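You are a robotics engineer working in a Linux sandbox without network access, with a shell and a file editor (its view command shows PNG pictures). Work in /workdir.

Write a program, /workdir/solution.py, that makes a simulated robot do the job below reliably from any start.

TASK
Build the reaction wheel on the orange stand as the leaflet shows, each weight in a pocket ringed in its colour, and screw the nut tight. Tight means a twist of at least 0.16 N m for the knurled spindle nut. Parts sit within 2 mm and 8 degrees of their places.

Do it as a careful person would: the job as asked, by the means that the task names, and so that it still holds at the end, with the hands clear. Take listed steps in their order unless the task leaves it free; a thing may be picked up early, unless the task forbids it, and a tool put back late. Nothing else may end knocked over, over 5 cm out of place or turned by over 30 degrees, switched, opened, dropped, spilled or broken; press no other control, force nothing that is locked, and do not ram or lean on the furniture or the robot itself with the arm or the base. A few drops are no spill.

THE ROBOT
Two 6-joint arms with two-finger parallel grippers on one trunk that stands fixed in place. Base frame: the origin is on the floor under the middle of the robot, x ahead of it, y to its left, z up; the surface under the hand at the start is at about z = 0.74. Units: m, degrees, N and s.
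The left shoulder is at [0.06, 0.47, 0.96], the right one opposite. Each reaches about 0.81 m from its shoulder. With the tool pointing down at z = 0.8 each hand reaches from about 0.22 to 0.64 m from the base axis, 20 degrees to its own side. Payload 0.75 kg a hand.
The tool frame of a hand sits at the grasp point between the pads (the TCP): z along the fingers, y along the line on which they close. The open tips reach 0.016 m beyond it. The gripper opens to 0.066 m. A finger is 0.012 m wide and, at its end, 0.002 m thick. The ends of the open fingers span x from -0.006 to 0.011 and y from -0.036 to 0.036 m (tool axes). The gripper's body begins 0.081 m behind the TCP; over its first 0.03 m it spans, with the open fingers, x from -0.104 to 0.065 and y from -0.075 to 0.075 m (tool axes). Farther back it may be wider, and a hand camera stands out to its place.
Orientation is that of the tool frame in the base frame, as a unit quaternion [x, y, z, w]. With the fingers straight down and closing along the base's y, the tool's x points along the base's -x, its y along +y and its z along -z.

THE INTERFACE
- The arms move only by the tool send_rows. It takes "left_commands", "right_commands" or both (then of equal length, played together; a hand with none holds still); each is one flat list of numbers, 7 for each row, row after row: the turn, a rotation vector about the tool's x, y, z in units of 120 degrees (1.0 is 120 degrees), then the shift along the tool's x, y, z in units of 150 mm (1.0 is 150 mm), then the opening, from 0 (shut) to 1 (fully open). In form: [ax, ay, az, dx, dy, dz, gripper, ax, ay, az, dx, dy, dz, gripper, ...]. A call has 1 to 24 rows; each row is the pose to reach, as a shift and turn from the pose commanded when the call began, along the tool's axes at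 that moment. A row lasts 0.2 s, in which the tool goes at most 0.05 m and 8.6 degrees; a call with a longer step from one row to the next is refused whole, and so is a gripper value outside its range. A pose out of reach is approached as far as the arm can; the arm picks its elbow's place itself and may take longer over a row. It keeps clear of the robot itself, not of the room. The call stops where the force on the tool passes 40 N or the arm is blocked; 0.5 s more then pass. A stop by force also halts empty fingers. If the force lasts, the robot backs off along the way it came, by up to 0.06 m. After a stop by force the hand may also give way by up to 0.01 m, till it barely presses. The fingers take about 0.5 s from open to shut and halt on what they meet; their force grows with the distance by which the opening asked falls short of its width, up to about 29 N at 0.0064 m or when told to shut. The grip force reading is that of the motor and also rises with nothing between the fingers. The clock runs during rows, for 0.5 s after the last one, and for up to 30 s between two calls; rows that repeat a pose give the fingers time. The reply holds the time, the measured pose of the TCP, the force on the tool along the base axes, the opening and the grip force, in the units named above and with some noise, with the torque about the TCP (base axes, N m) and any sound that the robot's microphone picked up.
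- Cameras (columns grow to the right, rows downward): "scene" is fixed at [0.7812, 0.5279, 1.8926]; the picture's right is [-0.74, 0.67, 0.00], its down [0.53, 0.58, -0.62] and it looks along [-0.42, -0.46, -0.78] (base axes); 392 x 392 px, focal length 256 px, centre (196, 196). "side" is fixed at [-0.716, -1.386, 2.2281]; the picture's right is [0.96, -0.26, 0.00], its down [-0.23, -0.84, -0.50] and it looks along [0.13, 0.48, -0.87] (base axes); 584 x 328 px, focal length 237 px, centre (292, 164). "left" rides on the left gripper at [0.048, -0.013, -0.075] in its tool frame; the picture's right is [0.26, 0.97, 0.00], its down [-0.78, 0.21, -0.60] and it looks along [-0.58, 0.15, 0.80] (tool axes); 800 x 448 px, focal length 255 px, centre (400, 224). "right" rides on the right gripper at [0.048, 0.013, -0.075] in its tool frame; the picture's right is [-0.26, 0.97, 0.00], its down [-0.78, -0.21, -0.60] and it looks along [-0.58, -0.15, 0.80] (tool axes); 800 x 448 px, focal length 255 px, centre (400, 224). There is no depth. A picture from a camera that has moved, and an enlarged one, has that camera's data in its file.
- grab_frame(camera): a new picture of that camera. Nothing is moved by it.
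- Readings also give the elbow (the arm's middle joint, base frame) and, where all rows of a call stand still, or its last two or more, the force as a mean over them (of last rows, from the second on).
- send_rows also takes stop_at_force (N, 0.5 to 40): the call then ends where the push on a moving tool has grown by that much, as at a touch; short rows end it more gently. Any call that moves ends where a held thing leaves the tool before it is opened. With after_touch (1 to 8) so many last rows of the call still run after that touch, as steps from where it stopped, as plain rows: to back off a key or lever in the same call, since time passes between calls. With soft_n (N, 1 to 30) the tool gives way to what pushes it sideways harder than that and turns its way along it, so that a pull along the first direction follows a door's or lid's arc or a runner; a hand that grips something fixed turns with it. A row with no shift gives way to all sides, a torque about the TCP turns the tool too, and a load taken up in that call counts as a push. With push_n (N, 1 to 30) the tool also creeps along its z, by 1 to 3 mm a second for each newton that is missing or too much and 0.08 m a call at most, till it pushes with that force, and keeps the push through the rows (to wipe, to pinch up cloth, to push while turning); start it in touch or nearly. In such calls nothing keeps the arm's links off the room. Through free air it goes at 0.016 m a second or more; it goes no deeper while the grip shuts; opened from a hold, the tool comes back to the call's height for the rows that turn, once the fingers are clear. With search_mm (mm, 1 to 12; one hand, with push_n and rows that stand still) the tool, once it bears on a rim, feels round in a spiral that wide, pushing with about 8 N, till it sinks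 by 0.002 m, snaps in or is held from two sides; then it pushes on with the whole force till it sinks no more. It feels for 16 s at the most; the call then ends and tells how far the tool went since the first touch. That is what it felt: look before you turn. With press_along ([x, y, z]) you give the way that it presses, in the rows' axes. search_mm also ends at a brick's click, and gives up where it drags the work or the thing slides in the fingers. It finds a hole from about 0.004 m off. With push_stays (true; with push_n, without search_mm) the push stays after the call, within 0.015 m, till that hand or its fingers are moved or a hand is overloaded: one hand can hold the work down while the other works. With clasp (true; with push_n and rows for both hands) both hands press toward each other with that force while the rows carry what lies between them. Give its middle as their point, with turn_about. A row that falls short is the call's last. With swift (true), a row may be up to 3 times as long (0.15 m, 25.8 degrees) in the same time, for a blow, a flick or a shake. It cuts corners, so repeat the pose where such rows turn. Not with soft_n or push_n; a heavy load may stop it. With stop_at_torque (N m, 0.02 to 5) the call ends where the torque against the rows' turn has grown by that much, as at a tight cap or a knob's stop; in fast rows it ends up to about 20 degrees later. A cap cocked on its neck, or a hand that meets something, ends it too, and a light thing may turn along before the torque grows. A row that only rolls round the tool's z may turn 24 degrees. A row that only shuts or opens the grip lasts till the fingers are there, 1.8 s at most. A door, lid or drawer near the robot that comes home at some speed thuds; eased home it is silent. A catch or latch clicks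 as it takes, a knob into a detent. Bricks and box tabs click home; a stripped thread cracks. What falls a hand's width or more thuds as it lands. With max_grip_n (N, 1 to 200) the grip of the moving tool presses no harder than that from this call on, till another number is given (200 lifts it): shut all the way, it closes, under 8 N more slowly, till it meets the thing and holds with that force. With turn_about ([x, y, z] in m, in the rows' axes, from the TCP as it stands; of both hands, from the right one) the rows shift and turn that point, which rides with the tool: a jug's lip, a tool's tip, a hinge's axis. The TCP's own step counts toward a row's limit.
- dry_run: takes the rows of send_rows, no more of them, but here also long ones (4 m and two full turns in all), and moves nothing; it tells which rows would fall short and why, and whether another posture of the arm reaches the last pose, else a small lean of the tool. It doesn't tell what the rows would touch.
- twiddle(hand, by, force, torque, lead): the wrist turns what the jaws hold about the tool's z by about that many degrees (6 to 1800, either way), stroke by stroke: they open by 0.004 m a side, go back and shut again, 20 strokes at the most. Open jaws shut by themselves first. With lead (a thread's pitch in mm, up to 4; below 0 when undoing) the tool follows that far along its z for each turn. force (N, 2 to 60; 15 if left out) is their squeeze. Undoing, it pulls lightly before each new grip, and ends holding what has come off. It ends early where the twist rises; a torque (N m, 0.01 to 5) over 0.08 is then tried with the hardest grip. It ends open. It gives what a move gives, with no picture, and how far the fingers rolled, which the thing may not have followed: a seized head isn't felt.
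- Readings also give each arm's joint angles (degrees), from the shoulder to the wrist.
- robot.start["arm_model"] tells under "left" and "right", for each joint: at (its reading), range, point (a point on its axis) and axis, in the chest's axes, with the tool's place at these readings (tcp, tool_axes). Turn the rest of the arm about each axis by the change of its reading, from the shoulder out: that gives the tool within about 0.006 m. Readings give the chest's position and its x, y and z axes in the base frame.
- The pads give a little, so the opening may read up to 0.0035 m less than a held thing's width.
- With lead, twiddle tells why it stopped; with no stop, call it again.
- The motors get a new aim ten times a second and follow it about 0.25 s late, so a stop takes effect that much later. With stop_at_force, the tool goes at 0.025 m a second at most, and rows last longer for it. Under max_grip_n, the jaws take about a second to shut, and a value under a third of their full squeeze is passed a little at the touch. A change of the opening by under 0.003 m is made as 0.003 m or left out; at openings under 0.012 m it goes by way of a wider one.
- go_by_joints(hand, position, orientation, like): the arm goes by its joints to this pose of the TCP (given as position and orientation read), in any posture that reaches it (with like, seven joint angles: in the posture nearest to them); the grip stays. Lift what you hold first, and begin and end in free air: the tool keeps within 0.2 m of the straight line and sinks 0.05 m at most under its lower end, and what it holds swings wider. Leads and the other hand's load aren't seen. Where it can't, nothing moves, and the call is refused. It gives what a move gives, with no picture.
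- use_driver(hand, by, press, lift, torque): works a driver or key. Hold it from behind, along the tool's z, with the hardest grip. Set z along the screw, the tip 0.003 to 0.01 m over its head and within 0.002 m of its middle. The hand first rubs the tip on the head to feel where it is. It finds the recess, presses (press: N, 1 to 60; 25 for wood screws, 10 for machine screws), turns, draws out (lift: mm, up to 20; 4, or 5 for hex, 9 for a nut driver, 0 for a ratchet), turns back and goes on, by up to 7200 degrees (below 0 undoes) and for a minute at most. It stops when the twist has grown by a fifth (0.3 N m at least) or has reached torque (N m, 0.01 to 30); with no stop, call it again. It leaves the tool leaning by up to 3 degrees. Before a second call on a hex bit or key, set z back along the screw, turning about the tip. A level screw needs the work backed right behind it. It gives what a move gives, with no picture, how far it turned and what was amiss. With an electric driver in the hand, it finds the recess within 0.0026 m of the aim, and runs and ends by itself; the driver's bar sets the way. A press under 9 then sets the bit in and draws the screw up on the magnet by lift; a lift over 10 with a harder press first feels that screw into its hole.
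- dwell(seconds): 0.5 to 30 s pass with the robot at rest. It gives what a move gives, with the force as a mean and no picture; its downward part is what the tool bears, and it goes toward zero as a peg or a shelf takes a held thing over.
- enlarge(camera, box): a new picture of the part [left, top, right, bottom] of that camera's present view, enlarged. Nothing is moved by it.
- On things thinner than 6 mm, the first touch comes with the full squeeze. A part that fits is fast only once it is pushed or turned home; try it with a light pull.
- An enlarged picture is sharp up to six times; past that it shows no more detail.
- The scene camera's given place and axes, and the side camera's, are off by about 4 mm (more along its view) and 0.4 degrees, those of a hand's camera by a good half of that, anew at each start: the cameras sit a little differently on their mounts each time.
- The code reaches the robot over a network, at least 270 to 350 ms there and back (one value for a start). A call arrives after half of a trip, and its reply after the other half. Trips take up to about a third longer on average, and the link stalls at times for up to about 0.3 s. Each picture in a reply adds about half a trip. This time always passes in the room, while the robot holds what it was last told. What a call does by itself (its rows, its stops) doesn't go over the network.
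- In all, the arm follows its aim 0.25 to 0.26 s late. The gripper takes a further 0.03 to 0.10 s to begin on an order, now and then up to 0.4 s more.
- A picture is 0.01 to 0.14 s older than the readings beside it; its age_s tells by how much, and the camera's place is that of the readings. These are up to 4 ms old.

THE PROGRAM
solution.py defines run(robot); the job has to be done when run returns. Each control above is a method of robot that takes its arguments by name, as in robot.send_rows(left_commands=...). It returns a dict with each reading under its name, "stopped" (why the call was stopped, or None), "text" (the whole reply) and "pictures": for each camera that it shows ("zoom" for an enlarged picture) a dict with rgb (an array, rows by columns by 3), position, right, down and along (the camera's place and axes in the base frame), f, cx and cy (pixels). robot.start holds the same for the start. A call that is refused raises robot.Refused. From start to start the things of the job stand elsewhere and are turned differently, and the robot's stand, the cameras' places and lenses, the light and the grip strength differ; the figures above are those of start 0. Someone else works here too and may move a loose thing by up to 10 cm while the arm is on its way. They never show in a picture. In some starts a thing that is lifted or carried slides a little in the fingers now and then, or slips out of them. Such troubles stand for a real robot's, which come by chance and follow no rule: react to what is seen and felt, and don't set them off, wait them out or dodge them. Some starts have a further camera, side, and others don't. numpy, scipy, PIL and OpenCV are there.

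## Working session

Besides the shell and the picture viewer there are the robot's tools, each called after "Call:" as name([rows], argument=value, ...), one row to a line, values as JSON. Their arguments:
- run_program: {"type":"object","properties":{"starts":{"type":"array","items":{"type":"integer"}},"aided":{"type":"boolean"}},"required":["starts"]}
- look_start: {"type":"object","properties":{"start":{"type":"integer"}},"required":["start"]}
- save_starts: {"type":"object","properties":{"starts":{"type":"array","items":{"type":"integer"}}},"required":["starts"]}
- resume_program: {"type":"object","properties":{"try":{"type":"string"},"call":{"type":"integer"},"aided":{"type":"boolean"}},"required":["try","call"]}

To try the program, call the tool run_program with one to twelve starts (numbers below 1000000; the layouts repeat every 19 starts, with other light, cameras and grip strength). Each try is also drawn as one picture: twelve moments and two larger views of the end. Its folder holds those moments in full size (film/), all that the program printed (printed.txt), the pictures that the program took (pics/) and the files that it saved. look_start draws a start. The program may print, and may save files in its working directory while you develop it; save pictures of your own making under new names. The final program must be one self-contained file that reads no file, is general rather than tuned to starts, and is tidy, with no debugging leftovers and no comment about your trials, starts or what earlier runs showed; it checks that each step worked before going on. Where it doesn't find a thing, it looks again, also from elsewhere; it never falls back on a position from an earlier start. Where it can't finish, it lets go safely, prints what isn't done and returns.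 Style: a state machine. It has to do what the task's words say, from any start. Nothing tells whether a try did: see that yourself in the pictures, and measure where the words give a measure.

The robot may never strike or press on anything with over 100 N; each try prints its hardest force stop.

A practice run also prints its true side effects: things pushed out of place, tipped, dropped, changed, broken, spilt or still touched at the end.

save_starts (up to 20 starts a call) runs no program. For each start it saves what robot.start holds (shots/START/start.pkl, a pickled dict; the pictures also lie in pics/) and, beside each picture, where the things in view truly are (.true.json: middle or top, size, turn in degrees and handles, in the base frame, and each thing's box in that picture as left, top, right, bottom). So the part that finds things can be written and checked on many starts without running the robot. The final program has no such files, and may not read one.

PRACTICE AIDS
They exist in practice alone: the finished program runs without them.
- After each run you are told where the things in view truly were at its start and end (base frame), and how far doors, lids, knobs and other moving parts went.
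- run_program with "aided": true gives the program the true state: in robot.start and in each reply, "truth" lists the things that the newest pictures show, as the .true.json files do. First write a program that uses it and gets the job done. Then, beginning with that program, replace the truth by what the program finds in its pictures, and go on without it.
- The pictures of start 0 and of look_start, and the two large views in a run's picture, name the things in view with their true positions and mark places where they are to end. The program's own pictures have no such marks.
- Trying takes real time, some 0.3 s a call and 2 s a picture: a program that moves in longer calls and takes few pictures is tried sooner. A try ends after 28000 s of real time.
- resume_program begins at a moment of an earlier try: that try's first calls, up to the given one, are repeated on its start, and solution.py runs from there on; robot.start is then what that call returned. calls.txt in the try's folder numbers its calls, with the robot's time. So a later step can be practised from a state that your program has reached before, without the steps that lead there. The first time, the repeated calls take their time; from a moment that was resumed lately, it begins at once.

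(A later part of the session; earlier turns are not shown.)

```bash
cd /workdir && cat src/d_bench.py
```

```text
# ---------------------------------------------------------------- the parts, and finding them

# rim: radii between which its top shows `colour`; width: where it is gripped; tips: height of the finger tips then.
Kind = namedtuple('Kind', 'name colour shape radius height rim face width tips reversible', defaults=[False])
STAND = Kind('stand', ORANGE, stand_edges, 0.085, 0.095, (0.030, 0.052), 0.010, 0, 0)
SPACER = Kind('spacer', BLUE, spacer_edges, 0.013, 0.010, (0.008, 0.012), 0.010, 0.026, 0.002, True)
WHEEL = Kind('wheel', BLACK, wheel_edges, 0.050, 0.023, (0.010, 0.047), 0.012, 0.026, 0.0135)
DISC = Kind('clamp disc', GREY, disc_edges, 0.039, 0.013, (0.014, 0.036), 0.003, 0.026, 0.005)
NUT = Kind('nut', GREEN, nut_edges, 0.015, 0.015, (0.006, 0.013), 0.015, 0.030, 0.004)
WEIGHTS = {colour: Kind(f'{name} weight', colour, weight_edges, 0.007, 0.020, (0, 0.0045), 0.020, 0.014, 0.011, True)
           for colour, name in ((RED, 'red'), (GREY, 'steel'), (YELLOW, 'brass'))}
RINGS = (YELLOW, GREY, RED, GREY) * 2
KINDS = [WHEEL, DISC, NUT, SPACER, *WEIGHTS.values()]

CELL = 1.5 * MM
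GRID = np.stack(np.meshgrid(np.arange(0.18, 0.82, CELL), np.arange(-0.42, 0.58, CELL), [TABLE], indexing='ij'), -1)[:, :, 0]


def is_weight(kind):
    return kind.shape is weight_edges


def round_share(mask, inner, outer):
    """For each cell, the share of a ring round it that the mask covers."""
    steps = np.arange(-math.ceil(outer / CELL), math.ceil(outer / CELL) + 1) * CELL
    radii = np.hypot(*np.meshgrid(steps, steps))
    ring = ((radii >= inner) & (radii <= outer)).astype(np.float32)
    return cv2.filter2D(mask.astype(np.float32), -1, ring / ring.sum(), borderType=cv2.BORDER_CONSTANT)


def spots(plan, kind):
    """The places in a colour plan of the table that look like a kind of thing, the likeliest first."""
    inside = round_share(plan == kind.colour, *kind.rim)
    around = round_share(plan == MAT, kind.radius + 4 * MM, kind.radius + 14 * MM)
    alone = round_share(plan == kind.colour, kind.radius + 2 * MM, kind.radius + 8 * MM) < 0.36
    score = (inside + around) * (inside > (0.45 if kind.radius >= WHEEL.radius else 0.65)) * (around > 0.3) * alone
    places = []
    while score.max() > 0 and len(places) < 8:
        places.append(GRID[np.unravel_index(score.argmax(), score.shape)])
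        score[norm(GRID - places[-1]) < kind.radius + 12 * MM] = 0
    return places


def spun(poses, angles):
    return [T @ pose(rotation=turn(Z * angle * DEG)) for T in poses for angle in angles]


def measure(view, kind, T, reach, freedom, angles=(0,), names=None):
    """Finds a thing within `reach` of pose T, or turned from it by one of the angles; first by colour, if named."""
    spacing = max(reach / 5, 0.5 * MM)
    guide = view if names is None else view.copy(np.dstack([names == kind.colour] * 3) * np.float32(60))
    T = best_match(guide, kind.shape, spun(shifts(T, reach, spacing, T[:2, :3]), angles), spacing)
    return fit(view, kind.shape, T, freedom, max(1.5 * spacing, 1.2 * MM))


def measure_among(view, kind, middles, attitudes, spacing, freedom):
    """Finds a part that has its middle near one of some points and its axes near one of some rotations."""
    guide, options = view.copy(0.25 * view.rgb + np.float32(60) * (colours(view) == kind.colour)[..., None]), []
    for axes in attitudes:
        poses = np.tile(pose(rotation=axes), (len(middles), 1, 1))
        poses[:, :3, 3] = middles - kind.height / 2 * axes[:, 2]
        scores = match_scores(guide, kind.shape, poses, spacing)
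        options.append((scores.max(), poses[scores.argmax()]))
    sightings = []
    for _, T in sorted(options, key=lambda option: -option[0])[:3 + len(options) // 12]:
        rough = fit(view, kind.shape, T, freedom, 1.5 * spacing)
        sightings.append(fit(view, kind.shape, rough.pose, freedom, 1 * MM))
    return max(sightings, key=lambda each: each.quality * min(each.seen, 0.8))


def measure_lying(view, kind, point):
    """Finds a part that lies on its side on the table, about on the line of sight to a point."""
    grid = shifts(pose(view.point_at(view.project(point), kind.radius)), 7.5 * MM, 1.5 * MM)
    attitudes = [turn(Z * heading * DEG) @ turn(Y * 90 * DEG) for heading in range(0, 180, 12)]
    freedom = np.array([10 * DEG, 0, 0, 1 * MM, 5 * MM, 5 * MM])
    return measure_among(view, kind, np.array(grid)[:, :3, 3], attitudes, 1.5 * MM, freedom)


def measure_wedged(view, kind, mouth):
    """Finds a weight that is stuck aslant in the mouth of a pocket."""
    grid = shifts(pose(mouth + 3.3 * MM * Z), 3 * MM, 1 * MM)
    attitudes = [turn(Z * heading * DEG) @ turn(Y * tilt * DEG) for tilt in (20, 35, 50, 65) for heading in range(0, 360, 10)]
    return measure_among(view, kind, np.array(grid)[:, :3, 3], attitudes, 1 * MM, leeway(10, 0, 1, 1))


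def measure_tumbled(view, kind, point):
    """Finds a part that lies anyhow, at any height up to the spindle's tip, about on the line of sight to a point."""
    eye, spacing = view.camera[:3, 3], math.hypot(kind.radius, kind.height / 2) / 6
    sight = (point - eye) / norm(point - eye)
    far, near = (max((TABLE + height - eye[2]) / sight[2], 0.06) for height in (0.004, TIP + 0.005))
    across = Rotation.align_vectors([sight], [Z])[0].as_matrix()
    grid = [T for distance in np.geomspace(near, far, 7) for T in shifts(pose(eye + distance * sight, across), 3 * spacing, spacing)]
    attitudes = [turn(Z * heading) @ turn(Y * tilt) @ turn(Z * spin * DEG)
                 for tilt in np.arange(0, 121 if kind.reversible else 61, 15) * DEG
                 for heading in np.linspace(0, 2 * math.pi, max(1, round(24 * math.sin(tilt))), endpoint=False)
                 for spin in (range(0, 45, 9) if kind is WHEEL else (0,))]
    return measure_among(view, kind, np.array(grid)[:, :3, 3], [axes for axes in attitudes if axes[:, 2] @ sight < 0.1],
                         spacing, leeway(15, 10 * (kind is WHEEL), 20, 20))


def ring_colours(view, names, T):
    """The colour of each ring of a wheel at pose T; None where it cannot be told."""
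    seen = colours_at(view, names, apply(T, POCKETS[:, None] + 8.9 * MM * ring_of(24) + WHEEL.face * Z))
    votes = np.array([(seen == RED).sum(1), (seen == GREY).sum(1), np.isin(seen, (YELLOW, ORANGE)).sum(1)])
    return [(RED, GREY, YELLOW)[v.argmax()] if v.max() >= 6 else None for v in votes.T]


def yellow_first(view, names, T):
    """The wheel's pose with x through the yellow pockets, which is along its slotted bore."""
    rings = ring_colours(view, names, T)
    marks = [sum(rings[(start + k) % 8] == colour for k, colour in enumerate(RINGS))
             for start in range(4)]
    return T @ pose(rotation=turn(Z * np.argmax(marks) * 45 * DEG)) if max(marks) >= 4 else None


def looks_empty(view, mouth):
    """Whether a picture shows nothing but the dark inside of a pocket."""
    points = mouth + np.vstack([radius * MM * ring_of(12) for radius in (2, 5)])
    return (colours_at(view, colours(view), points) == BLACK).mean() > 0.9


def find_parts(view, names):
    """The loose parts that stand on the table in a picture, as (kind, pose)."""
    found, plans = [], {}
    for kind in KINDS:
        if kind.face not in plans:
            plans[kind.face] = colours_at(view, names, GRID + kind.face * Z)
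        for place in spots(plans[kind.face], kind):
            taken = any(norm(T[:3, 3] - place) < other.radius + kind.radius for other, T in found)
            if taken or norm(place - view.camera[:3, 3]) > 0.45:
                continue
            if kind is WHEEL:
                seen = measure(view, kind, pose(place), 10 * MM, leeway(0, 10, 5, 0), range(0, 45, 5))
                T = yellow_first(view, names, seen.pose)
            else:
                seen = measure(view, kind, pose(place), 10 * MM, leeway(0, 0, 5, 0), names=names)
                T = seen.pose
            if T is not None and seen.quality > 0.6 and seen.seen > 0.7:
                if not is_weight(kind) or measure_lying(view, kind, place + kind.face * Z).quality < seen.quality + 0.05:
                    found.append((kind, T))
    return found


class Part:
    """A thing of some kind at a pose, which has its origin in the middle of the foot."""

    def __init__(self, kind, T):
        self.kind, self.pose = kind, T

    @property
    def place(self):
        return self.pose[:3, 3]

    @property
    def middle(self):
        return apply(self.pose, self.kind.height / 2 * Z)

    @property
    def flipped(self):
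        """Its pose when the top is taken for the foot."""
        return self.pose @ pose(self.kind.height * Z, turn(Y * math.pi))

    @property
    def stray(self):
        """Whether it does anything but stand level on the table."""
        return tilt_of(self.pose) > 3 * DEG or self.place[2] > TABLE + 5 * MM

    @property
    def toppled(self):
        return tilt_of(self.pose) > 25 * DEG

    def corners(self, margin=0.0):
        """Points round its foot and its top."""
        rim = (self.kind.radius + margin) * ring_of(16)
        return apply(self.pose, np.vstack([rim, rim + (self.kind.height + margin) * Z]))

    def posts(self):
        """Upright cylinders that enclose it, as (point on the axis, radius, height of the top over that point)."""
        if tilt_of(self.pose) > 5 * DEG:
            offsets = self.corners() - self.middle
            return [(self.middle, norm(offsets[:, :2]).max(), offsets[:, 2].max())]
        return [(self.place, self.kind.radius, self.kind.face), (self.place, self.kind.width / 2, self.kind.height)]

    def overlaps(self, other):
        return norm(self.middle - other.middle) < 0.8 * (self.kind.radius + other.kind.radius)

    def shows(self, view, names, colour, heights=(1.0,)):
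        """The share of it that has some colour in a picture, taken at these fractions of the height of its face."""
        ring = np.mean(self.kind.rim) * ring_of(12)
        points = apply(self.pose, np.array([ring + height * self.kind.face * Z for height in heights]))
        return np.isin(colours_at(view, names, points), (colour, ORANGE if colour == YELLOW else colour)).mean()


# ---------------------------------------------------------------- the bench

# Heights on the stand: the spindle's tip, and the seats of the parts.
TIP, SEAT = 0.095, {'spacer': 0.044, 'wheel': 0.054, 'clamp disc': 0.077, 'nut': 0.0905}
POCKET_FLOOR = 0.003
# Points on the front and the sides of the gripper's body.
BODY = MM * np.array([(x, y, z) for x in np.linspace(-104, 65, 12) for y in np.linspace(-75, 75, 11) for z in (-81, -110, -140)
                      if z == -81 or x in (-104, 65) or abs(y) == 75])


@functools.cache
def hand_points(opening):
    """Points on the fingers and under the gripper's body, with the room that each of them needs."""
    blades = [a + share * (b - a) for corners in fingers(opening)[:2] for a, b in itertools.product(corners[:4], corners)
              for share in (0, 0.06, 0.12, 0.25, 0.45, 0.7, 1)]
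    points = np.vstack([np.unique(np.round(blades, 3), axis=0), *fingers(opening)[2:], BODY])
    return points, np.interp(-points[:, 2], [-0.005, 0.081], [2 * MM, 8 * MM])


class Bench:
    """What is known of the table: the stand, the parts on it, the loose parts and the bare mat between them."""

    def __init__(self, stand):
        self.stand, self.mounted, self.loose = stand, [], []
        self.bare = np.zeros(GRID.shape[:2], bool)
        self.clutter = np.zeros(GRID.shape[:2])

    def on_spindle(self, height):
        return self.stand[:3, 3] + height * Z

    def knows(self, part):
        return any(other.kind is part.kind and part.overlaps(other) for other in self.loose + self.mounted)

    def note(self, view, is_real):
        """Brings the knowledge up to date with a picture. Parts that are new in it have to pass a test."""
        names, view = colours(view), view.copy()
        view.hide(Part(WHEEL, pose(self.on_spindle(0.057))).corners(1 * MM) if len(self.mounted) > 1
                  else Part(NUT, pose(self.on_spindle(0.040))).corners(8 * MM))
        strays = [part for part in self.loose if part.stray]
        found = [part for part in itertools.starmap(Part, find_parts(view, names))
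                 if not any(map(part.overlaps, strays)) and (self.knows(part) or is_real(part))]
        unchanged = [part for part in self.loose if part not in strays and not any(map(part.overlaps, found))
                     and part.shows(view, names, MAT) < 0.9]
        self.loose = strays + unchanged + found
        self.bare |= (colours_at(view, names, GRID) == MAT) & (norm(GRID - view.camera[:3, 3]) < 0.6)
        for place, radius in [(self.on_spindle(0), STAND.radius)] + [(part.place, part.kind.radius) for part in found]:
            self.bare |= norm(GRID - place) < radius + 0.012
        # Whatever else covers the mat, such as the leaflet, is taken for a steep hill.
        self.clutter = 1.8 * CELL * cv2.distanceTransform((~self.bare).astype(np.uint8), cv2.DIST_L2, 3)

    def mouths(self):
        """The mouths of the mounted wheel's pockets that hold no weight yet."""
        mouths = [mouth for wheel in self.mounted[1:2] for mouth in apply(wheel.pose, POCKETS + WHEEL.face * Z)]
        return [mouth for mouth in mouths if all(norm((part.place - mouth)[:2]) > 0.01 for part in self.mounted)]

    def patches(self, view, kind):
        """Points where a picture shows something like a part that nothing known accounts for, the likeliest first."""
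        names, view, blocked = colours(view), view.copy(), []
        for part in self.loose + [part for part in self.mounted if part.kind.colour == kind.colour]:
            view.hide(part.corners(1.5 * MM))
        low = SEAT['clamp disc' if self.mounted[1:] else 'spacer']
        view.hide(np.vstack([self.on_spindle(height) + 6 * MM * ring_of(8) for height in (low, TIP)]))
        for mouth in self.mouths():
            if looks_empty(view, mouth):
                view.hide(mouth + 11.5 * MM * ring_of(16))
            elif view.sees(mouth + 5 * MM * ring_of(6)).all() and norm(mouth - view.camera[:3, 3]) < 0.2:
                blocked.append(mouth)
        width = max(2, round(4.5 * MM * view.scale(view.point_at(view.middle, 0.03))))
        mask = cv2.morphologyEx(np.uint8((names == kind.colour) * view.free), cv2.MORPH_OPEN,
                                cv2.getStructuringElement(cv2.MORPH_ELLIPSE, (width, width)))
        _, _, stats, pixels = cv2.connectedComponentsWithStats(mask)
        expected, options = math.pi * (kind.radius ** 2 + kind.height ** 2 / 16), []
        for area, pixel in zip(stats[1:, cv2.CC_STAT_AREA], pixels[1:]):
            point = view.point_at(pixel, 0.03)
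            oddness = abs(math.log(area / view.scale(point) ** 2 / expected))
            if oddness < 1.8 and norm(point - view.camera[:3, 3]) < 0.33:
                options.append((oddness, point))
        return [point for _, point in sorted(options, key=first)[:4]] + blocked * is_weight(kind)

    def identify(self, view, kind, point):
        """Takes in the part that an enlarged picture shows about a point, however it lies."""
        names, options = colours(view), [(measure_tumbled(view, kind, point), 0.8)]
        if is_weight(kind):
            options.append((measure_lying(view, kind, point), 0.7))
            options += [(measure_wedged(view, kind, mouth), 0.7) for mouth in self.mouths()
                        if norm(view.project(mouth) - view.project(point)) < 12 * MM * view.scale(mouth)]
        for seen, bar in sorted(options, key=lambda option: option[1] - option[0].quality):
            dev.show('stray', view, kind, seen, pose(point))  #dev
            if seen.quality < bar:
                break
            part = self.settled(view, names, Part(kind, seen.pose)) if seen.seen > 0.6 else None
            if part and not self.knows(part):
                return self.loose.append(part)

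    def settled(self, view, names, part):
        """A sighted part, made to rest on the table if it nearly does; None if its colour or its place belie it."""
        kind, heights = part.kind, (0.1, 0.3, 0.5, 0.7, 0.9)
        if part.shows(view, names, kind.colour, heights) < 0.3:
            return None
        if is_weight(kind) and part.shows(view, names, BLACK, heights) > (0.35 if kind.colour == GREY else 0.1):
            return None
        T = part.flipped if kind.reversible and part.pose[2, 2] < 0 else part.pose
        T = yellow_first(view, names, T) if kind is WHEEL else T
        if T is None:
            return None
        part = Part(kind, upright(T) if tilt_of(T) < 4 * DEG else T)
        height, sight = part.corners()[:, 2].min() - TABLE, part.middle - view.camera[:3, 3]
        if height < 7 * MM:
            part.pose = shifted(part.pose, -height * sight / sight[2])
        borne = height < 0.025 or norm((part.middle - self.on_spindle(0))[:2]) < WHEEL.radius + kind.radius
        return part if borne and self.bare[self.cells(part.middle[None])].all() else None

    def cells(self, points):
        return tuple(np.clip((points - GRID[0, 0])[:, :2] / CELL, 0, np.array(self.bare.shape) - 1).astype(int).T)

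    def free_round(self, places):
        """The radius of bare, empty mat round each place."""
        to_clutter = CELL * cv2.distanceTransform(self.bare.astype(np.uint8), cv2.DIST_L2, 3)[self.cells(places)]
        to_parts = [norm((places - place)[:, :2]) - radius for part in self.loose for place, radius, _ in part.posts()]
        return np.min([to_clutter - 0.01, norm(places - self.on_spindle(0)) - STAND.radius, *to_parts], axis=0)

    def room(self, points, but=None, finished=False):
        """For each point, about how far it is from everything on the table, except one part."""
        stack = [(0.042, 0.040), (0.015, 0.044), (0.006, TIP)] + [(WHEEL.radius, 0.080), (0.015, 0.091)] * finished
        posts = [(self.on_spindle(0), radius, top) for radius, top in stack]
        posts += [post for part in self.loose + self.mounted if part is not but for post in part.posts()]
        places, radii, tops = (np.array(column) for column in zip(*posts))
        offsets = points[:, None] - places
        to_posts = np.maximum(norm(offsets[..., :2]) - radii, offsets[..., 2] - tops).min(1)
        to_plate = norm(np.maximum(np.abs(apply(inv(self.stand), points)) - PLATE * MM, 0))
        hill = self.clutter[self.cells(points)]
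        to_hill = np.where(hill > 5 * MM, 0.5 * (points[:, 2] - TABLE - hill), 1.0)
        return np.min([to_posts, to_plate, to_hill], axis=0)
```

```bash
cd /workdir && cat src/e_plan.py
```

```text
# ---------------------------------------------------------------- planning grasps

PAD = np.array([0.0033, 0, 0.0115])
SPARE = 0.013
ROLLS = np.array([0, 20, -20, 40, -40, 60, -60, 80, -80]) * DEG
Plan = namedtuple('Plan', 'cost arm part held spot')


def hold(kind, lean, centred=False):
    """The pose of a part in a hand that leans by this much. A centred part is on the tool's own axis."""
    pad = PAD * [not centred, 1, 1]
    above_tips = (0.016 - pad[2]) * math.cos(lean) + (0.008 - pad[0]) * math.sin(lean)
    return pose(pad) @ inv(pose((kind.tips + above_tips) * Z, turn(-Y * lean) @ FINGERS_DOWN))


def lean_of(held):
    return math.atan2(-held[0, 2], -held[2, 2])


def squared(held, less=0.0):
    """The pose of a round part in the hand with its y along the fingers' closing, taken to lean `less` than it does."""
    lean = lean_of(held)
    return pose(held[:3, 3], (turn(-Y * (lean - math.copysign(less, lean))) @ FINGERS_DOWN).T)


def foot_out(kind, held):
    """The pose of a part in the hand, with the end that points away from the hand taken for its foot."""
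    return Part(kind, held).flipped if held[2, 2] > 0 else held


def endwise(held):
    """Whether a part lies in the hand with its axis from finger to finger."""
    return abs(held[1, 2]) > 0.5


def must_lie(held):
    """Whether a part is held so that the hand cannot stand it on the table."""
    return endwise(held) or abs(held[2, 2]) < 0.25


def opening_for(part, held):
    """How far the fingers open for a part. A weight that has toppled often leaves them little room."""
    if part.toppled and is_weight(part.kind):
        return (part.kind.height if endwise(held) else part.kind.width) + 8 * MM
    return part.kind.width + SPARE


def facing(arm, place, roll=0.0):
    """An upright pose at a place, turned by `roll` from pointing away from the shoulder."""
    return pose(place, turn(Z * (bearing(arm.side, place) + roll)))


def handles(arm, part):
    """The pose of a round part, spun or flipped in each way in which the fingers may close along its y."""
    slant = part.pose[:3, :3] @ upright(part.pose)[:3, :3].T
    if not part.toppled:
        return [pose(part.place, slant @ facing(arm, part.place, roll)[:3, :3]) for roll in ROLLS]
    level = Part(part.kind, pose(part.place, slant @ turn(Z * math.atan2(part.pose[1, 2], part.pose[0, 2]))))
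    return spun([level.pose] + [level.flipped] * part.kind.reversible, (0, 180))


def above(T, part, level):
    """Tool pose T, lifted till the fingers that are open round a part stay above some level."""
    tips = apply(T, np.vstack(fingers(part.kind.width + SPARE)))
    return shifted(T, max(0.0, level - tips[:, 2].min()) * Z)


def strain(arm, T):
    """What it costs the arm to work at pose T and to come to it from above; infinite if it cannot."""
    ease, rolls = min(arm.ease(T), arm.ease(raised(T, 0.15))), np.abs(arm.joints_for(T)[3::2]) / DEG
    return math.inf if ease < 0 or rolls[0] > 65 else max(0.0, 12 - ease / DEG) + 0.05 * rolls.sum()


class Planner:
    """Chooses which hand takes a part and how, and where a part that is out of the left hand's way is put down."""

    def __init__(self, bench, left, right):
        self.bench, self.left, self.right = bench, left, right

    def cost(self, arm, T, part, opening, finished=False):
        """The cost of having the open hand round a part at tool pose T."""
        cost = strain(arm, T)
        if cost == math.inf:
            return cost
        points, needs = hand_points(opening)
        room = min((self.bench.room(apply(T, points), part, finished) - needs).min(),
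                   apply(T, BODY)[:, 2].min() - TABLE - 8 * MM)
        return math.inf if room < 0 else cost + 2 * max(0.0, 6 - room / MM)

    def option(self, arm, T, part, finished):
        """A grasp at tool pose T, or a little higher in a tight place, as (cost, pose of the part in the hand)."""
        opening = opening_for(part, inv(T) @ part.pose)
        tools = [shifted(T, rise * MM * Z) for rise in ((0, 1.5, 3, 4.5) if part.stray else (0,))]
        return min(((self.cost(arm, T, part, opening, finished) + 4 * k, inv(T) @ part.pose) for k, T in enumerate(tools)),
                   key=first)

    def pinches(self, arm, part):
        """Grasps that only get a toppled weight out of a corner: from above, by its sides or by its ends."""
        heading = math.atan2(part.pose[1, 2], part.pose[0, 2])
        for yaw, lean, aside in itertools.product(range(0, 360, 90), range(-40, 41, 10), (-2, -1, 0, 1, 2)):
            axes = turn(Z * (heading + yaw * DEG)) @ turn(-Y * lean * DEG) @ FINGERS_DOWN
            along = 1.5 * MM * axes[:, 0] if yaw % 180 else 3 * MM * part.pose[:3, 2]
            T = pose(part.middle + aside * along - axes @ PAD, axes)
            cost, held = self.option(arm, above(T, part, TABLE + 2 * MM), part, False)
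            if cost < math.inf:
                yield cost + 2 * abs(aside), held

    def grasps(self, arm, part, leans, direct=False, finished=False):
        """The best grasp at each lean, as (cost, pose of the part in the hand)."""
        ground = part.corners()[:, 2].min() + 2 * MM
        for lean in leans:
            held = hold(part.kind, lean * DEG, centred=direct and part.kind is NUT)
            options = [self.option(arm, above(handle @ inv(held), part, ground), part, finished)
                       for handle in handles(arm, part)]
            if direct and part.kind is WHEEL:
                options = [(cost + self.mounting(WHEEL, held, self.bench.on_spindle(SEAT['wheel']))[0], held)
                           for cost, held in options]
            cost, held = min(options, key=first)
            if cost < math.inf:
                yield cost + 0.3 * abs(lean - (15 if is_weight(part.kind) else 0)), held

    def mounting(self, kind, held, place):
        """The best tool pose for setting a held part upright at a place on the stand, with its cost."""
        if kind is WHEEL:
            tools = [pose(place, self.bench.stand[:3, :3] @ turn(Z * yaw * DEG)) @ inv(held) for yaw in (90, -90)]
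        else:
            tools = [facing(self.left, place, roll) @ inv(squared(held)) for roll in ROLLS[:5]]
        return min(((strain(self.left, T), T) for T in tools), key=first)

    def direct(self, part, finished=False):
        """A plan to take a part with the left hand straight to the stand, or None."""
        if part.toppled:
            return None
        leans = (0,) if part.kind is NUT else (10, 15, 20, 25) if is_weight(part.kind) else (0, 5, 10, 15)
        plans = [Plan(cost, self.left, part, held, None) for cost, held in self.grasps(self.left, part, leans, True, finished)]
        return min(plans, key=lambda plan: plan.cost, default=None)

    def relay(self, part, finished=False):
        """A plan to bring a part to where the left hand can take it, or None."""
        leans = range(-70, 71, 5) if part.toppled else range(0, 56, 5)
        ways = [lambda arm: self.grasps(arm, part, leans, False, finished)]
        if part.toppled and is_weight(part.kind):
            ways.append(lambda arm: self.pinches(arm, part))
        for way in ways:
            grasps = [(cost, arm, held) for arm in (self.right, self.left) for cost, held in way(arm)]
            for cost, arm, held in sorted(grasps, key=first)[:8]:
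                spot = self.spot(arm, part, foot_out(part.kind, held))
                if spot is not None:
                    return Plan(100 + cost, arm, part, held, spot)
        return None

    def spot(self, arm, part, held):
        """A tool pose for putting a held part down on bare mat where the left hand can take it, or None."""
        places = GRID[::12, ::12].reshape(-1, 3)
        room = self.bench.free_round(places) - part.kind.radius
        reach = norm((places - SHOULDER['left'])[:, :2])
        costs = norm(places - part.place) + 6 * np.maximum(0, 0.04 - room) + 4 * np.maximum(0, reach - 0.56)
        usable = (room > (0.04 if must_lie(held) else 0.018)) & (reach < 0.64) & (reach > 0.3)
        # A weight that is held across the fingers is put down a little aslant, and rights itself.
        crosswise = is_weight(part.kind) and not -10 * DEG < lean_of(held) < 30 * DEG
        if must_lie(held):
            footing = pose(Part(part.kind, held).middle + part.kind.radius * Z, FINGERS_DOWN)
            ways = [(roll, footing, 0) for roll in ROLLS]
        elif crosswise:
            ways = [(roll * DEG, squared(held, slant * DEG), slant) for roll in range(-150, 151, 30) for slant in (0, 10, 20)]
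        else:
            ways = [(roll, squared(held), 0) for roll in ROLLS[:5]]
        for place in places[usable][np.argsort(costs[usable])]:
            tools = [(facing(arm, place, roll) @ inv(footing), slant) for roll, footing, slant in ways]
            cost, T = min(((self.cost(arm, T, part, part.kind.width + SPARE) + 0.3 * slant, T) for T, slant in tools), key=first)
            if cost < (22 if crosswise else 15) and self.serves(Part(part.kind, T @ held), must_lie(held)):
                return T
        return None

    def serves(self, part, lying):
        """Whether a part that is put down like this can be taken from there to its next place."""
        if lying:
            return any(cost < 35 for cost, _ in self.grasps(self.left, part, (-60, -50, 50, 60)))
        return self.direct(Part(part.kind, upright(part.pose)), finished=True) is not None
```

```bash
cd /workdir && sed -n 1,300p src/f_job.py
```

```text
# ---------------------------------------------------------------- the job

State = enum.Enum('State', 'FIND_STAND CALIBRATE SURVEY CHOOSE SEARCH APPROACH GRASP SET_DOWN MOUNT CHECK '
                           'START_NUT RUN_NUT_DOWN TIGHTEN RECOVER LEAVE DONE')

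# Views of the stand for calibration: distance, lean, lean to the side, roll.
SIGHTS = [(0.26, 0, 0, 0), (0.23, 0, 15, 50), (0.21, 0, -15, -50), (0.19, 25, 0, 0), (0.18, 15, 20, 110),
          (0.18, 15, -20, -110), (0.16, 0, 0, 30), (0.15, 0, 0, 0)]
# Places to look at when surveying the table: hand, x, y, roll.
LOOKOUTS = [('right', 0.60, -0.12, 0), ('right', 0.45, -0.15, 0), ('right', 0.30, -0.15, -30), ('right', 0.35, 0.05, -20),
            ('left', 0.35, 0.30, 20), ('left', 0.50, 0.35, 0), ('left', 0.64, 0.28, 0), ('left', 0.62, 0.08, 0)]
MORE_LOOKOUTS = [(side, x, y, roll) for roll in (0, 70, -70) for side, ys in (('left', (0.05, 0.22, 0.42)), ('right', (-0.28, -0.12, 0.05)))
                 for x in (0.3, 0.44, 0.58, 0.68) for y in ys]
SEATING, TIGHT = 0.08, 0.225
STROKE = 150 * DEG
SETBACKS = 25


def viewpoint(arm, point, distance, lean=0, sideways=0, roll=0):
    """A tool pose from which the camera sees a point clear of the fingers, leaning more if the reach needs it."""
    for more in range(0, 51, 3):
        axes = aimed(arm.side, point, (lean + more) * DEG) @ turn(X * sideways * DEG) @ turn(Z * roll * DEG)
        T = pose(point - axes @ [0.015, 0, distance], axes)
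        if arm.ease(T) > 8 * DEG:
            return T
    return None


class Job:
    """The state machine. Each state is a method of the same name, which returns the next state."""

    def __init__(self, robot):
        self.robot = robot
        self.arms = {side: Arm(robot, side) for side in SHOULDER}
        self.left, self.right = self.arms['left'], self.arms['right']
        self.active = self.right
        self.bench = self.planner = self.guess = None
        self.plan = self.wheel = self.servo = self.nut = None
        self.drag, self.visits = [], Counter()
        self.empty_pockets = list(range(len(RINGS)))
        self.tight = False
        self.setbacks = 0

    def run(self):
        state = State.FIND_STAND
        state = dev.begin(self, state)  #dev
        while state is not State.DONE:
            dev.state(self, state)  #dev
            try:
                state = getattr(self, state.name.lower())()
            except Slipped:
                state = self.setback('a part slipped out of the fingers', State.RECOVER)
            except (Blocked, self.robot.Refused) as reason:
                state = State.DONE if state is State.LEAVE else self.setback(f'a move was stopped: {reason}', State.RECOVER)
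        print('The wheel is built and the nut is tight.' if self.tight else 'Not done: ' + ', '.join(self.undone()) + '.')

    def setback(self, reason, state):
        print(f'Setback: {reason}.')
        self.setbacks += 1
        return state if self.setbacks < SETBACKS else State.LEAVE

    def undone(self):
        """The names of the parts that are not in place yet, in the leaflet's order."""
        mounted = [part.kind for part in self.bench.mounted] if self.bench else []
        steps = [kind for kind in (SPACER, WHEEL) if kind not in mounted] + [WEIGHTS[RINGS[k]] for k in self.empty_pockets]
        return [kind.name for kind in steps + [DISC] * (DISC not in mounted) + [NUT] * (not self.tight)]

    def missing(self):
        return Counter(self.undone()) - Counter(part.kind.name for part in self.bench.loose)

    def wanted(self):
        """The kinds of part that may go on next."""
        undone = self.undone()
        due = next(kind for kind in KINDS if kind.name == undone[0])
        return [kind for kind in WEIGHTS.values() if kind.name in undone] if is_weight(due) else [due]

    # ------------------------------------------------------------ moving and looking

    def park(self, arm):
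        place = SHOULDER[arm.side] * [1, 0.8, 1] + [0.28, 0, 0.03]
        arm.move(raised(arm.pose, 0.15))
        arm.move(pose(place, aimed(arm.side, place)))

    def use(self, arm):
        """Gives the table to one arm."""
        if self.active is not arm:
            self.park(self.right if arm is self.left else self.left)
            self.active = arm
        return arm

    def travel(self, arm, T, opening=None):
        """Goes up and across to pose T or over it, as low as the things on the way allow."""
        points = hand_points(arm.opening if opening is None else max(opening, arm.opening))[0]
        if arm.holding:
            points = np.vstack([points, Part(arm.holding, arm.held).corners()])
        for height in (0.065, 0.09, 0.115, 0.14, 0.165):
            start, end = raised(arm.pose, height), raised(T, height)
            way = [start] + [arm.pose_at(q) for q in route(arm.joints_for(start), arm.joints_for(end), 16)]
            if min(self.bench.room(apply(each, points)).min() for each in way) > 0.017:
                break
        if start[2, 3] > arm.pose[2, 3] + 3 * MM:
            arm.move(start, 0.015)
        arm.move(end, opening=opening)

    def go_to_lookout(self, side, x, y, roll):
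        """Brings a hand high over a place on the table, and returns its arm; None if that is out of reach."""
        T = viewpoint(self.arms[side], np.array([x, y, TABLE]), 0.23, roll=roll)
        if T is None:
            return None
        arm = self.use(self.arms[side])
        if arm.pose[2, 3] < TABLE + 0.14:
            arm.move(raised(arm.pose, 0.15))
        arm.move(T, opening=OPEN)
        return arm

    @staticmethod
    def look(arm, point=None, size=0.0):
        """A picture from the hand, with whatever it holds masked."""
        view = arm.look(point, size)
        if arm.holding:
            view.hide(Part(arm.holding, view.tool @ arm.held).corners(2 * MM))
        return view

    def scan(self, arm):
        """Updates what is known of the table from where the hand is, and returns the picture."""
        def is_real(part):
            close = self.look(arm, part.middle, 2 * part.kind.radius + 0.035)
            seen = measure(close, part.kind, part.pose, 3 * MM, leeway(0, 5 * (part.kind is WHEEL), 5, 3))
            dev.show('real', close, part.kind, seen, part.pose)  #dev
            return seen.quality > 0.6

        view = self.look(arm)
        self.bench.note(view, is_real)
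        return view

    def hunt(self, arm):
        """Scans the table, and looks closely at whatever might be a missing part that has tumbled."""
        view = self.scan(arm)
        for kind in KINDS:
            for point in self.bench.patches(view, kind) if kind.name in self.missing() else ():
                if kind.name in self.missing():
                    self.bench.identify(arm.look(point, 3 * kind.radius + 0.035), kind, point)

    @staticmethod
    def inspect(arm):
        """Measures the pose of the held part in the hand; False if the picture doesn't show it there."""
        kind, sightings = arm.holding, []
        view = arm.look(apply(arm.pose @ arm.held, kind.height / 2 * Z), 2 * kind.radius + 0.024)
        freedom = leeway(8, 5, 3, 3) if kind is WHEEL else leeway(8, 0, 3, 3) * [0.1, 1, 1, 1, 0.3, 1]
        for reach in (2 * MM, 5 * MM, 9 * MM):
            pivots = [pose(PAD, turn(Y * angle * DEG)) @ pose(-PAD) for angle in np.linspace(-3, 3, 11) * reach / MM]
            poses = [T @ pivot @ arm.held for T in shifts(view.tool, reach, reach / 6, (X, Z)) for pivot in pivots]
            rough = best_match(view, kind.shape, spun(poses, (-3, 0, 3) if kind is WHEEL else (0,)), max(reach / 6, 0.6 * MM))
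            sightings.append(fit(view, kind.shape, rough, freedom, 1 * MM))
            if sightings[-1].quality > 0.85:
                break
        seen = max(sightings, key=lambda each: each.quality)
        dev.held(arm, view, kind, seen)  #dev
        if seen.quality > 0.6:
            arm.held = inv(view.tool) @ seen.pose
        return seen.quality > 0.6

    # ------------------------------------------------------------ states: getting to know the table

    def find_stand(self):
        pictures = [self.robot.start['pictures'][camera] for camera in ('scene', 'left', 'right')]
        at_start = [View(picture, camera_of(picture), white_balance(picture)) for picture in pictures]
        from_above = (arm.look() for arm in itertools.starmap(self.go_to_lookout, LOOKOUTS[::-1]) if arm)
        for view in itertools.chain(at_start[self.setbacks:], from_above):
            places = spots(colours_at(view, colours(view), GRID + STAND.face * Z), STAND)
            if places:
                self.guess = places[0]
                return State.CALIBRATE
        print('The orange stand is nowhere to be seen.')
        return State.LEAVE

    def calibrate(self):
        """Each arm views the stand from several sides, which shows how its readings err."""
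        stand = None
        for arm in (self.left, self.right):
            self.use(arm).sightings, mount_found = [], False
            for sight in SIGHTS:
                middle = (self.guess if stand is None else stand[:3, 3]) + STAND.face * Z
                T = viewpoint(arm, middle, *sight)
                if T is None:
                    continue
                arm.move(T, opening=OPEN)
                mount_found = mount_found or arm.find_mount()
                view = arm.look(middle, 0.2 if len(arm.sightings) > 1 else 0.32)
                seen = self.sight_stand(view, stand, search=not arm.sightings) if mount_found else None
                if seen:
                    if stand is None:
                        yaw = wrap(math.atan2(seen.pose[1, 0], seen.pose[0, 0]), math.pi)
                        stand = pose(np.r_[seen.pose[:2, 3], TABLE], turn(Z * yaw))
                    stand = arm.calibrate(view, seen, stand, stand_known=arm is self.right)
            dev.calibrated(arm, stand)  #dev
            if len(arm.sightings) < 5:
                return self.setback('the stand was not seen well', State.FIND_STAND)
        self.bench = Bench(stand)
        self.planner = Planner(self.bench, self.left, self.right)
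        return State.SURVEY

    @staticmethod
    def sight_stand(view, stand, search):
        T = np.eye(4) if stand is None else stand
        if search:
            places = spots(colours_at(view, colours(view), GRID + STAND.face * Z), STAND)
            if not places:
                return None
            T = pose(places[0], T[:3, :3])
        angles = range(-88, 89, 4) if stand is None else range(-8, 9, 4)
        rough = measure(view, STAND, T, 0.018, leeway(4, 4, 10, 10), angles)
        seen = fit(view, stand_edges, rough.pose, leeway(4, 4, 10, 10), 2 * MM)
        dev.show('stand', view, STAND, seen)  #dev
        return seen if seen.quality > 0.65 else None

    def survey(self):
        for arm in filter(None, itertools.starmap(self.go_to_lookout, LOOKOUTS)):
            self.scan(arm)
        dev.bench(self)  #dev
        return State.CHOOSE

    def search(self):
        """Looks for the parts that are missing: from where the hand is, then from lookouts, the near and new ones first."""
        def remoteness(lookout):
            side, x, y, roll = lookout
            return (norm(self.active.pose[:2, 3] - (x, y)) + abs(roll) / 700 + 0.08 * (side != self.active.side)
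                    + 0.1 * self.visits[lookout])

        self.hunt(self.active)
        for lookout in sorted(MORE_LOOKOUTS, key=remoteness):
            if not self.missing():
                break
            self.visits[lookout] += 1
            if self.go_to_lookout(*lookout):
                self.hunt(self.active)
        if self.missing():
            print('Nowhere to be seen:', ', '.join(self.missing()) + '.')
            return State.LEAVE
        dev.bench(self)  #dev
        return State.CHOOSE

    # ------------------------------------------------------------ states: fetching a part

    def choose(self):
        planner, wanted = self.planner, self.wanted()
        parts = [part for part in self.bench.loose if part.kind in wanted]
        if self.missing():
            return State.SEARCH
        plans = []
        if WHEEL in wanted:
            # Parts that the wheel would shut in behind the stand are moved while there is room.
            plans = [planner.relay(part) for part in self.bench.loose
                     if part not in parts and not planner.direct(part, True) and not planner.relay(part, True)]
        # Whatever has tumbled may be in the way, so it is taken first.
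        plans += [planner.direct(part) or planner.relay(part) for part in parts if part.stray]
        plans = (list(filter(None, plans)) or list(filter(None, map(planner.direct, parts)))
                 or list(filter(None, map(planner.relay, parts))))
        if not plans:
            self.bench.loose = [part for part in self.bench.loose if part not in parts]
            return self.setback(f'no way to take the {parts[0].kind.name}', State.SEARCH)
        self.plan = min(plans, key=lambda plan: plan.cost)
        dev.plan(self.plan)  #dev
        return State.APPROACH

    def approach(self):
        """Goes over the chosen part and looks whether the table is still as it was."""
        arm, part = self.use(self.plan.arm), self.plan.part
        self.travel(arm, raised(part.pose @ inv(self.plan.held), 0.13), OPEN)
        self.scan(arm)
        for now in self.bench.loose:
            if now.kind is part.kind and norm(now.place - part.place) < 8 * MM:
                part.pose[:3, 3] = now.place
                self.bench.loose[self.bench.loose.index(now)] = part
                return State.GRASP
        return self.setback(f'the {part.kind.name} is not where it was', State.CHOOSE)

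    @staticmethod
    def seize(arm, part, held, **grip):
        """Comes down over a part, measures its place and shuts the fingers on it; False if it isn't there."""
        kind, T = part.kind, part.pose @ inv(held)
        over = (kind.height - kind.tips + 0.010) * Z
        arm.move(shifted(T, over + 0.018 * Z), opening=opening_for(part, held))
        servo = Servo(arm, shifted(T, over), held[:3, 3])
        view = arm.look(part.middle, 2 * kind.radius + 0.035)
        freedom = leeway(6 * (tilt_of(part.pose) > 3 * DEG), 5 * (kind is WHEEL), 5, 3)
        seen = measure(view, kind, part.pose, 6 * MM, freedom, names=colours(view) if part.toppled else None)
        dev.show('grasp', view, kind, seen, part.pose)  #dev
        if seen.quality < 0.6:
            return False
        part.pose = seen.pose
        servo.lower(part.place, 1.2 * MM)
        arm.set_fingers(0.0, **grip)
        return arm.grips(kind)

    def grasp(self):
        arm, part, kind = self.plan.arm, self.plan.part, self.plan.part.kind
        self.bench.loose.remove(part)
```

```bash
cd /workdir && sed -n 300,600p src/f_job.py
```

```text
        self.bench.loose.remove(part)
        if not self.seize(arm, part, self.plan.held):
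            return self.setback(f'the {kind.name} is not between the fingers', State.RECOVER)
        held = foot_out(kind, inv(arm.pose) @ part.pose)
        if not endwise(held):
            held = shifted(held if kind is WHEEL else squared(held), -held[1, 3] * Y)
        arm.holding, arm.held = kind, held
        arm.move(shifted(arm.pose, 0.045 * Z), 0.012)
        if not self.inspect(arm):
            return self.setback(f'the {kind.name} sits oddly in the fingers', State.SET_DOWN)
        return State.MOUNT if self.plan.spot is None else State.SET_DOWN

    def set_down(self):
        """Puts the held part on the table where the left hand can take it."""
        arm, kind = self.active, self.active.holding
        T = self.planner.spot(arm, Part(kind, arm.pose @ arm.held), arm.held)
        if T is None:
            return self.setback(f'no room to put the {kind.name} down', State.LEAVE)
        place = apply(T, arm.held[:3, 3])
        self.travel(arm, raised(T, 0.09))
        self.scan(arm)
        if self.bench.free_round(place[None]) < kind.radius + 0.012:
            return self.setback(f'something is where the {kind.name} was to stand', State.SET_DOWN)
        arm.move(shifted(T, 0.035 * Z))
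        before = arm.held
        if not must_lie(before):
            self.inspect(arm)
        self.put_down(arm, T @ before @ inv(arm.held))
        return State.CHOOSE

    def put_down(self, arm, T):
        """Lowers the held part toward tool pose T till something bears it, and lets go."""
        kind, foot, standing = arm.holding, arm.held[:3, 3], not must_lie(arm.held)
        servo = Servo(arm, shifted(T, 0.012 * Z), foot)
        servo.lower(np.r_[apply(T, foot)[:2], TABLE - 3 * MM], 5 * MM)
        if standing:
            self.bench.loose.append(Part(kind, pose(np.r_[servo.place[:2], TABLE], upright(T @ arm.held)[:3, :3])))
        self.let_go(arm, kind.width + SPARE)

    @staticmethod
    def let_go(arm, opening):
        arm.set_fingers(opening)
        arm.move(shifted(arm.pose, 0.045 * Z), 0.01)

    # ------------------------------------------------------------ states: building

    def pockets(self, kind):
        """The empty pockets for a weight, those of its own colour first; for other parts, just None."""
        return sorted(self.empty_pockets, key=lambda k: RINGS[k] != kind.colour) if is_weight(kind) else [None]

    def seat(self, kind, pocket):
        """Where the foot of a part belongs, and where it first meets the stand."""
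        if is_weight(kind):
            return apply(self.wheel.pose, POCKETS[pocket] + np.outer([POCKET_FLOOR, WHEEL.face], Z))
        return self.bench.on_spindle(SEAT[kind.name]), self.bench.on_spindle(TIP)

    def mount(self):
        """Brings the held part over its place, checks how it sits in the fingers, and feeds it in."""
        arm, kind = self.left, self.left.holding
        pocket = self.pockets(kind)[0]
        seat, mouth = self.seat(kind, pocket)
        cost, T = self.planner.mounting(kind, arm.held, mouth + 0.014 * Z)
        if cost == math.inf:
            return self.setback(f'the {kind.name} has turned too far in the fingers', State.SET_DOWN)
        self.travel(arm, shifted(T, 0.022 * Z))
        servo, before = Servo(arm, T, arm.held[:3, 3]), arm.held
        if not self.inspect(arm):
            return self.setback(f'the {kind.name} sits oddly in the fingers', State.SET_DOWN)
        if norm(step_between(before, arm.held)[:3]) > 2 * DEG:
            return self.setback(f'the {kind.name} has turned in the fingers', State.MOUNT)
        if is_weight(kind):
            self.find_wheel(self.look(arm, self.wheel.place + WHEEL.face * Z, 0.11))
            seat, mouth = self.seat(kind, pocket)
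        servo.point = arm.held[:3, 3]
        servo.lower(mouth, 0.6 * MM)
        if kind is NUT:
            self.servo = servo
            return State.START_NUT
        if self.feed(servo, kind, seat, mouth) and (pocket is None or self.in_pocket(arm, mouth)):
            self.let_go(arm, kind.width + 8 * MM)
            return State.CHECK
        arm.move(shifted(arm.pose, (mouth[2] + 0.03 - servo.place[2]) * Z), 0.008)
        self.inspect(arm)
        return self.setback(f'the {kind.name} did not go in', State.MOUNT)

    @staticmethod
    def feed(servo, kind, seat, mouth):
        """Lowers a part to its seat under a light push, feeling round wherever it hangs. True if it got there."""
        lowest, stalls = servo.place[2], 0
        slack = 5 * MM if is_weight(kind) else 3 * MM
        for _ in range(70):
            height = servo.place[2]
            inside = height < mouth[2] - 2 * MM
            if height < lowest - 1.5 * MM:
                lowest, stalls = height, 0
            elif servo.load > 2.5:
                stalls += 1
            if height - seat[2] < (slack if servo.load > 2.5 else -1.5 * MM):
                return True
            if stalls > (8 if inside else 4):
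                break
            sweep = min(0.5 * MM * stalls, 1.5 * MM) * (stalls > 1)
            wiggle = 3 * DEG * stalls * (kind is WHEEL and inside)
            servo.press(mouth, sweep=sweep, wiggle=wiggle)
        return False

    @staticmethod
    def in_pocket(arm, mouth):
        """Whether a picture bears out that the held weight is upright, with its foot below the mouth of a pocket."""
        view = arm.look(mouth + 5 * MM * Z, 0.045)
        seen = fit(view, cap_edges, view.tool @ arm.held, leeway(4, 0, 2, 2), 1.5 * MM)
        dev.show('in', view, arm.holding._replace(shape=cap_edges), seen, view.tool @ arm.held)  #dev
        return seen.quality > 0.55 and tilt_of(seen.pose) < 10 * DEG and seen.pose[2, 3] < mouth[2] - 2 * MM

    def look_at_stand(self):
        """A close picture of the assembly from over the spindle."""
        arm, middle = self.use(self.left), self.bench.on_spindle(0.066)
        self.travel(arm, viewpoint(arm, middle, 0.085, lean=5), OPEN)
        return arm.look(middle, 0.125)

    def find_wheel(self, view):
        """Measures the mounted wheel anew, as it has some play on the spindle; False if it isn't seen."""
        clear = view.copy()
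        hub = Part(SPACER, pose(self.bench.on_spindle(0.067)))
        for part in [hub] + self.bench.mounted[2:]:
            clear.hide(part.corners(1 * MM))
        seen = measure(clear, WHEEL, self.wheel.pose, 1.5 * MM, leeway(0.2, 5, 2, 3), range(-12, 13, 2))
        dev.show('wheel', clear, WHEEL, seen, self.wheel.pose)  #dev
        if seen.quality > 0.55:
            self.wheel.pose = upright(seen.pose)
        return seen.quality > 0.55

    def sight_seated(self, view, kind, seat, mouth):
        """The part that a picture shows upright at a seat or, failing that, over it; or None."""
        rotation, names = self.bench.stand[:3, :3] @ turn(Z * 90 * DEG), colours(view)
        shape = cap_edges if is_weight(kind) else kind.shape
        freedom = leeway(1, 5, 2, 3) if kind is WHEEL else leeway(3, 0, 1, 1)
        for highest, bar in ((2.5 * MM, 0.7), (mouth[2] - seat[2] + 2 * MM, 0.55)):
            poses = [pose(seat + height * Z, rotation) for height in np.arange(-2 * MM, highest, MM)]
            rough = best_match(view, shape, spun(poses, range(-14, 15, 2) if kind is WHEEL else (0,)), MM)
            seen = fit(view, shape, rough, freedom, 1.5 * MM)
            dev.show('check', view, kind._replace(shape=shape), seen, pose(seat, rotation))  #dev
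            part = Part(kind, upright(seen.pose))
            in_line = norm((part.place - seat)[:2]) < 2.5 * MM and tilt_of(seen.pose) < 8 * DEG
            if seen.quality > bar and in_line and (not is_weight(kind) or part.shows(view, names, kind.colour) > 0.5):
                return part
        return None

    def check(self):
        """Looks whether the part that left the fingers last sits in its place."""
        kind, view = self.plan.part.kind, self.look_at_stand()
        if is_weight(kind) and not self.find_wheel(view):
            return self.setback('the wheel is not to be seen', State.CHECK)
        for pocket in self.pockets(kind):
            seat, mouth = self.seat(kind, pocket)
            if is_weight(kind) and looks_empty(view, mouth):
                continue
            part = self.sight_seated(view, kind, seat, mouth)
            if part and not self.bench.knows(part):
                break
        else:
            return self.setback(f'the {kind.name} is not in its place', State.SEARCH)
        if kind is NUT:
            self.nut = part
            return State.RUN_NUT_DOWN
        if part.place[2] > seat[2] + (4.5 * MM if is_weight(kind) else 2.5 * MM) or (is_weight(kind) and RINGS[pocket] != kind.colour):
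            self.bench.loose.append(part)
            return self.setback(f'the {kind.name} sits wrongly', State.CHOOSE)
        self.bench.mounted.append(part)
        if kind is WHEEL:
            self.wheel = part
        elif is_weight(kind):
            self.empty_pockets.remove(pocket)
        return State.CHOOSE

    # ------------------------------------------------------------ states: the nut

    def roll(self, angle, **options):
        """Turns the left hand about its own axis; returns the torque against it."""
        arm, count = self.left, math.ceil(abs(angle) / (20 * DEG))
        arm.play([arm.command + ROLL * angle * k / count for k in range(1, count + 1)], **options)
        dev.roll(arm)  #dev
        return arm.read('wrist_torque')[2]

    def regrip(self, roll, force):
        """Takes the nut on the spindle anew, with the hand rolled back to an angle; False if it isn't there."""
        arm = self.left
        arm.set_fingers(NUT.width + SPARE)
        self.roll(-roll - arm.joints[5])
        self.nut.pose = facing(arm, self.nut.place, roll)
        return self.seize(arm, self.nut, hold(NUT, 0.0, centred=True), max_grip_n=force)

    def start_nut(self):
        """Sets the nut on the spindle, gives it a first turn, and tries with a light pull whether the thread took."""
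        arm, servo, tip = self.left, self.servo, self.bench.on_spindle(TIP)
        for _ in range(10):
            servo.press(tip)
            if servo.load > 2.5:
                break
        servo.press(tip, sweep=1.2 * MM)
        self.drag = [self.roll(STROKE - arm.joints[5])]
        resting, height = arm.command, servo.place[2]
        arm.play([resting - PITCH * k * DEG for k in (1.5, 2.5, 3.4)])
        dev.step(servo, tip, 0, 0, 0)  #dev
        if servo.place[2] > height + 3.5 * MM:
            arm.move(shifted(arm.pose, 0.025 * Z), 0.008)
            return self.setback('the nut did not take the thread', State.MOUNT)
        arm.play([resting - PITCH * 1 * DEG] * 2)
        self.nut = Part(NUT, pose(tip))
        return State.RUN_NUT_DOWN

    def run_nut_down(self):
        """Turns the nut stroke by stroke with a light grip, till it meets the disc."""
        for _ in range(8):
            if not self.regrip(STROKE, 10):
                self.nut = None
                return self.setback('the nut is not on the spindle', State.RECOVER)
            while self.left.joints[5] < STROKE - 15 * DEG:
                self.drag.append(self.roll(30 * DEG))
                if self.drag[-1] > np.median(self.drag) + SEATING:
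                    return State.TIGHTEN
        return self.setback('the nut turns without end', State.LEAVE)

    def tighten(self):
        """Turns the nut in small steps with the full grip, till the torque is well over what is asked."""
        for _ in range(3):
            if not self.regrip(30 * DEG, 200):
                return self.setback('the nut is not between the fingers', State.TIGHTEN)
            dev.nut(self)  #dev
            twists = [0.0] * 3
            while not self.tight and len(twists) < 30:
                twists.append(self.roll(1.5 * DEG) - np.median(self.drag))
                self.tight = np.mean(twists[-3:]) > TIGHT
            if self.tight:
                break
        dev.nut(self)  #dev
        self.let_go(self.left, NUT.width + 10 * MM)
        return State.LEAVE

    # ------------------------------------------------------------ states: trouble, and the end

    def recover(self):
        """Lifts the hand clear after a mishap, and goes to look at where it happened."""
        arm = self.active
        if arm.holding and arm.grips(arm.holding):
            arm.move(shifted(arm.pose, 0.04 * Z), 0.01)
            return State.SET_DOWN
        dev.lost(self)  #dev
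        arm.set_fingers(min(max(arm.read('finger_gap') + 8 * MM, 0.02), OPEN), max_grip_n=200)
        arm.move(raised(arm.pose, 0.15), 0.015)
        arm.set_fingers(OPEN)
        if self.bench is None:
            return State.FIND_STAND
        if self.nut:
            return State.RUN_NUT_DOWN
        over_stand = norm((arm.pose[:3, 3] - self.bench.on_spindle(0))[:2]) < STAND.radius
        return State.CHECK if over_stand and self.plan and self.plan.part.kind.name in self.missing() else State.SEARCH

    def leave(self):
        """Puts down anything that is still held, and takes both hands away."""
        arm = self.active
        if arm.holding:
            T = self.planner.spot(arm, Part(arm.holding, arm.pose @ arm.held), arm.held)
            T = shifted(arm.pose, -0.012 * Z) if T is None else T
            self.travel(arm, shifted(T, 0.035 * Z))
            self.put_down(arm, T)
        for arm in self.arms.values():
            self.park(arm)
        return State.DONE


def run(robot):
    dev.run(robot)  #dev
    return  #dev
    Job(robot).run()
```

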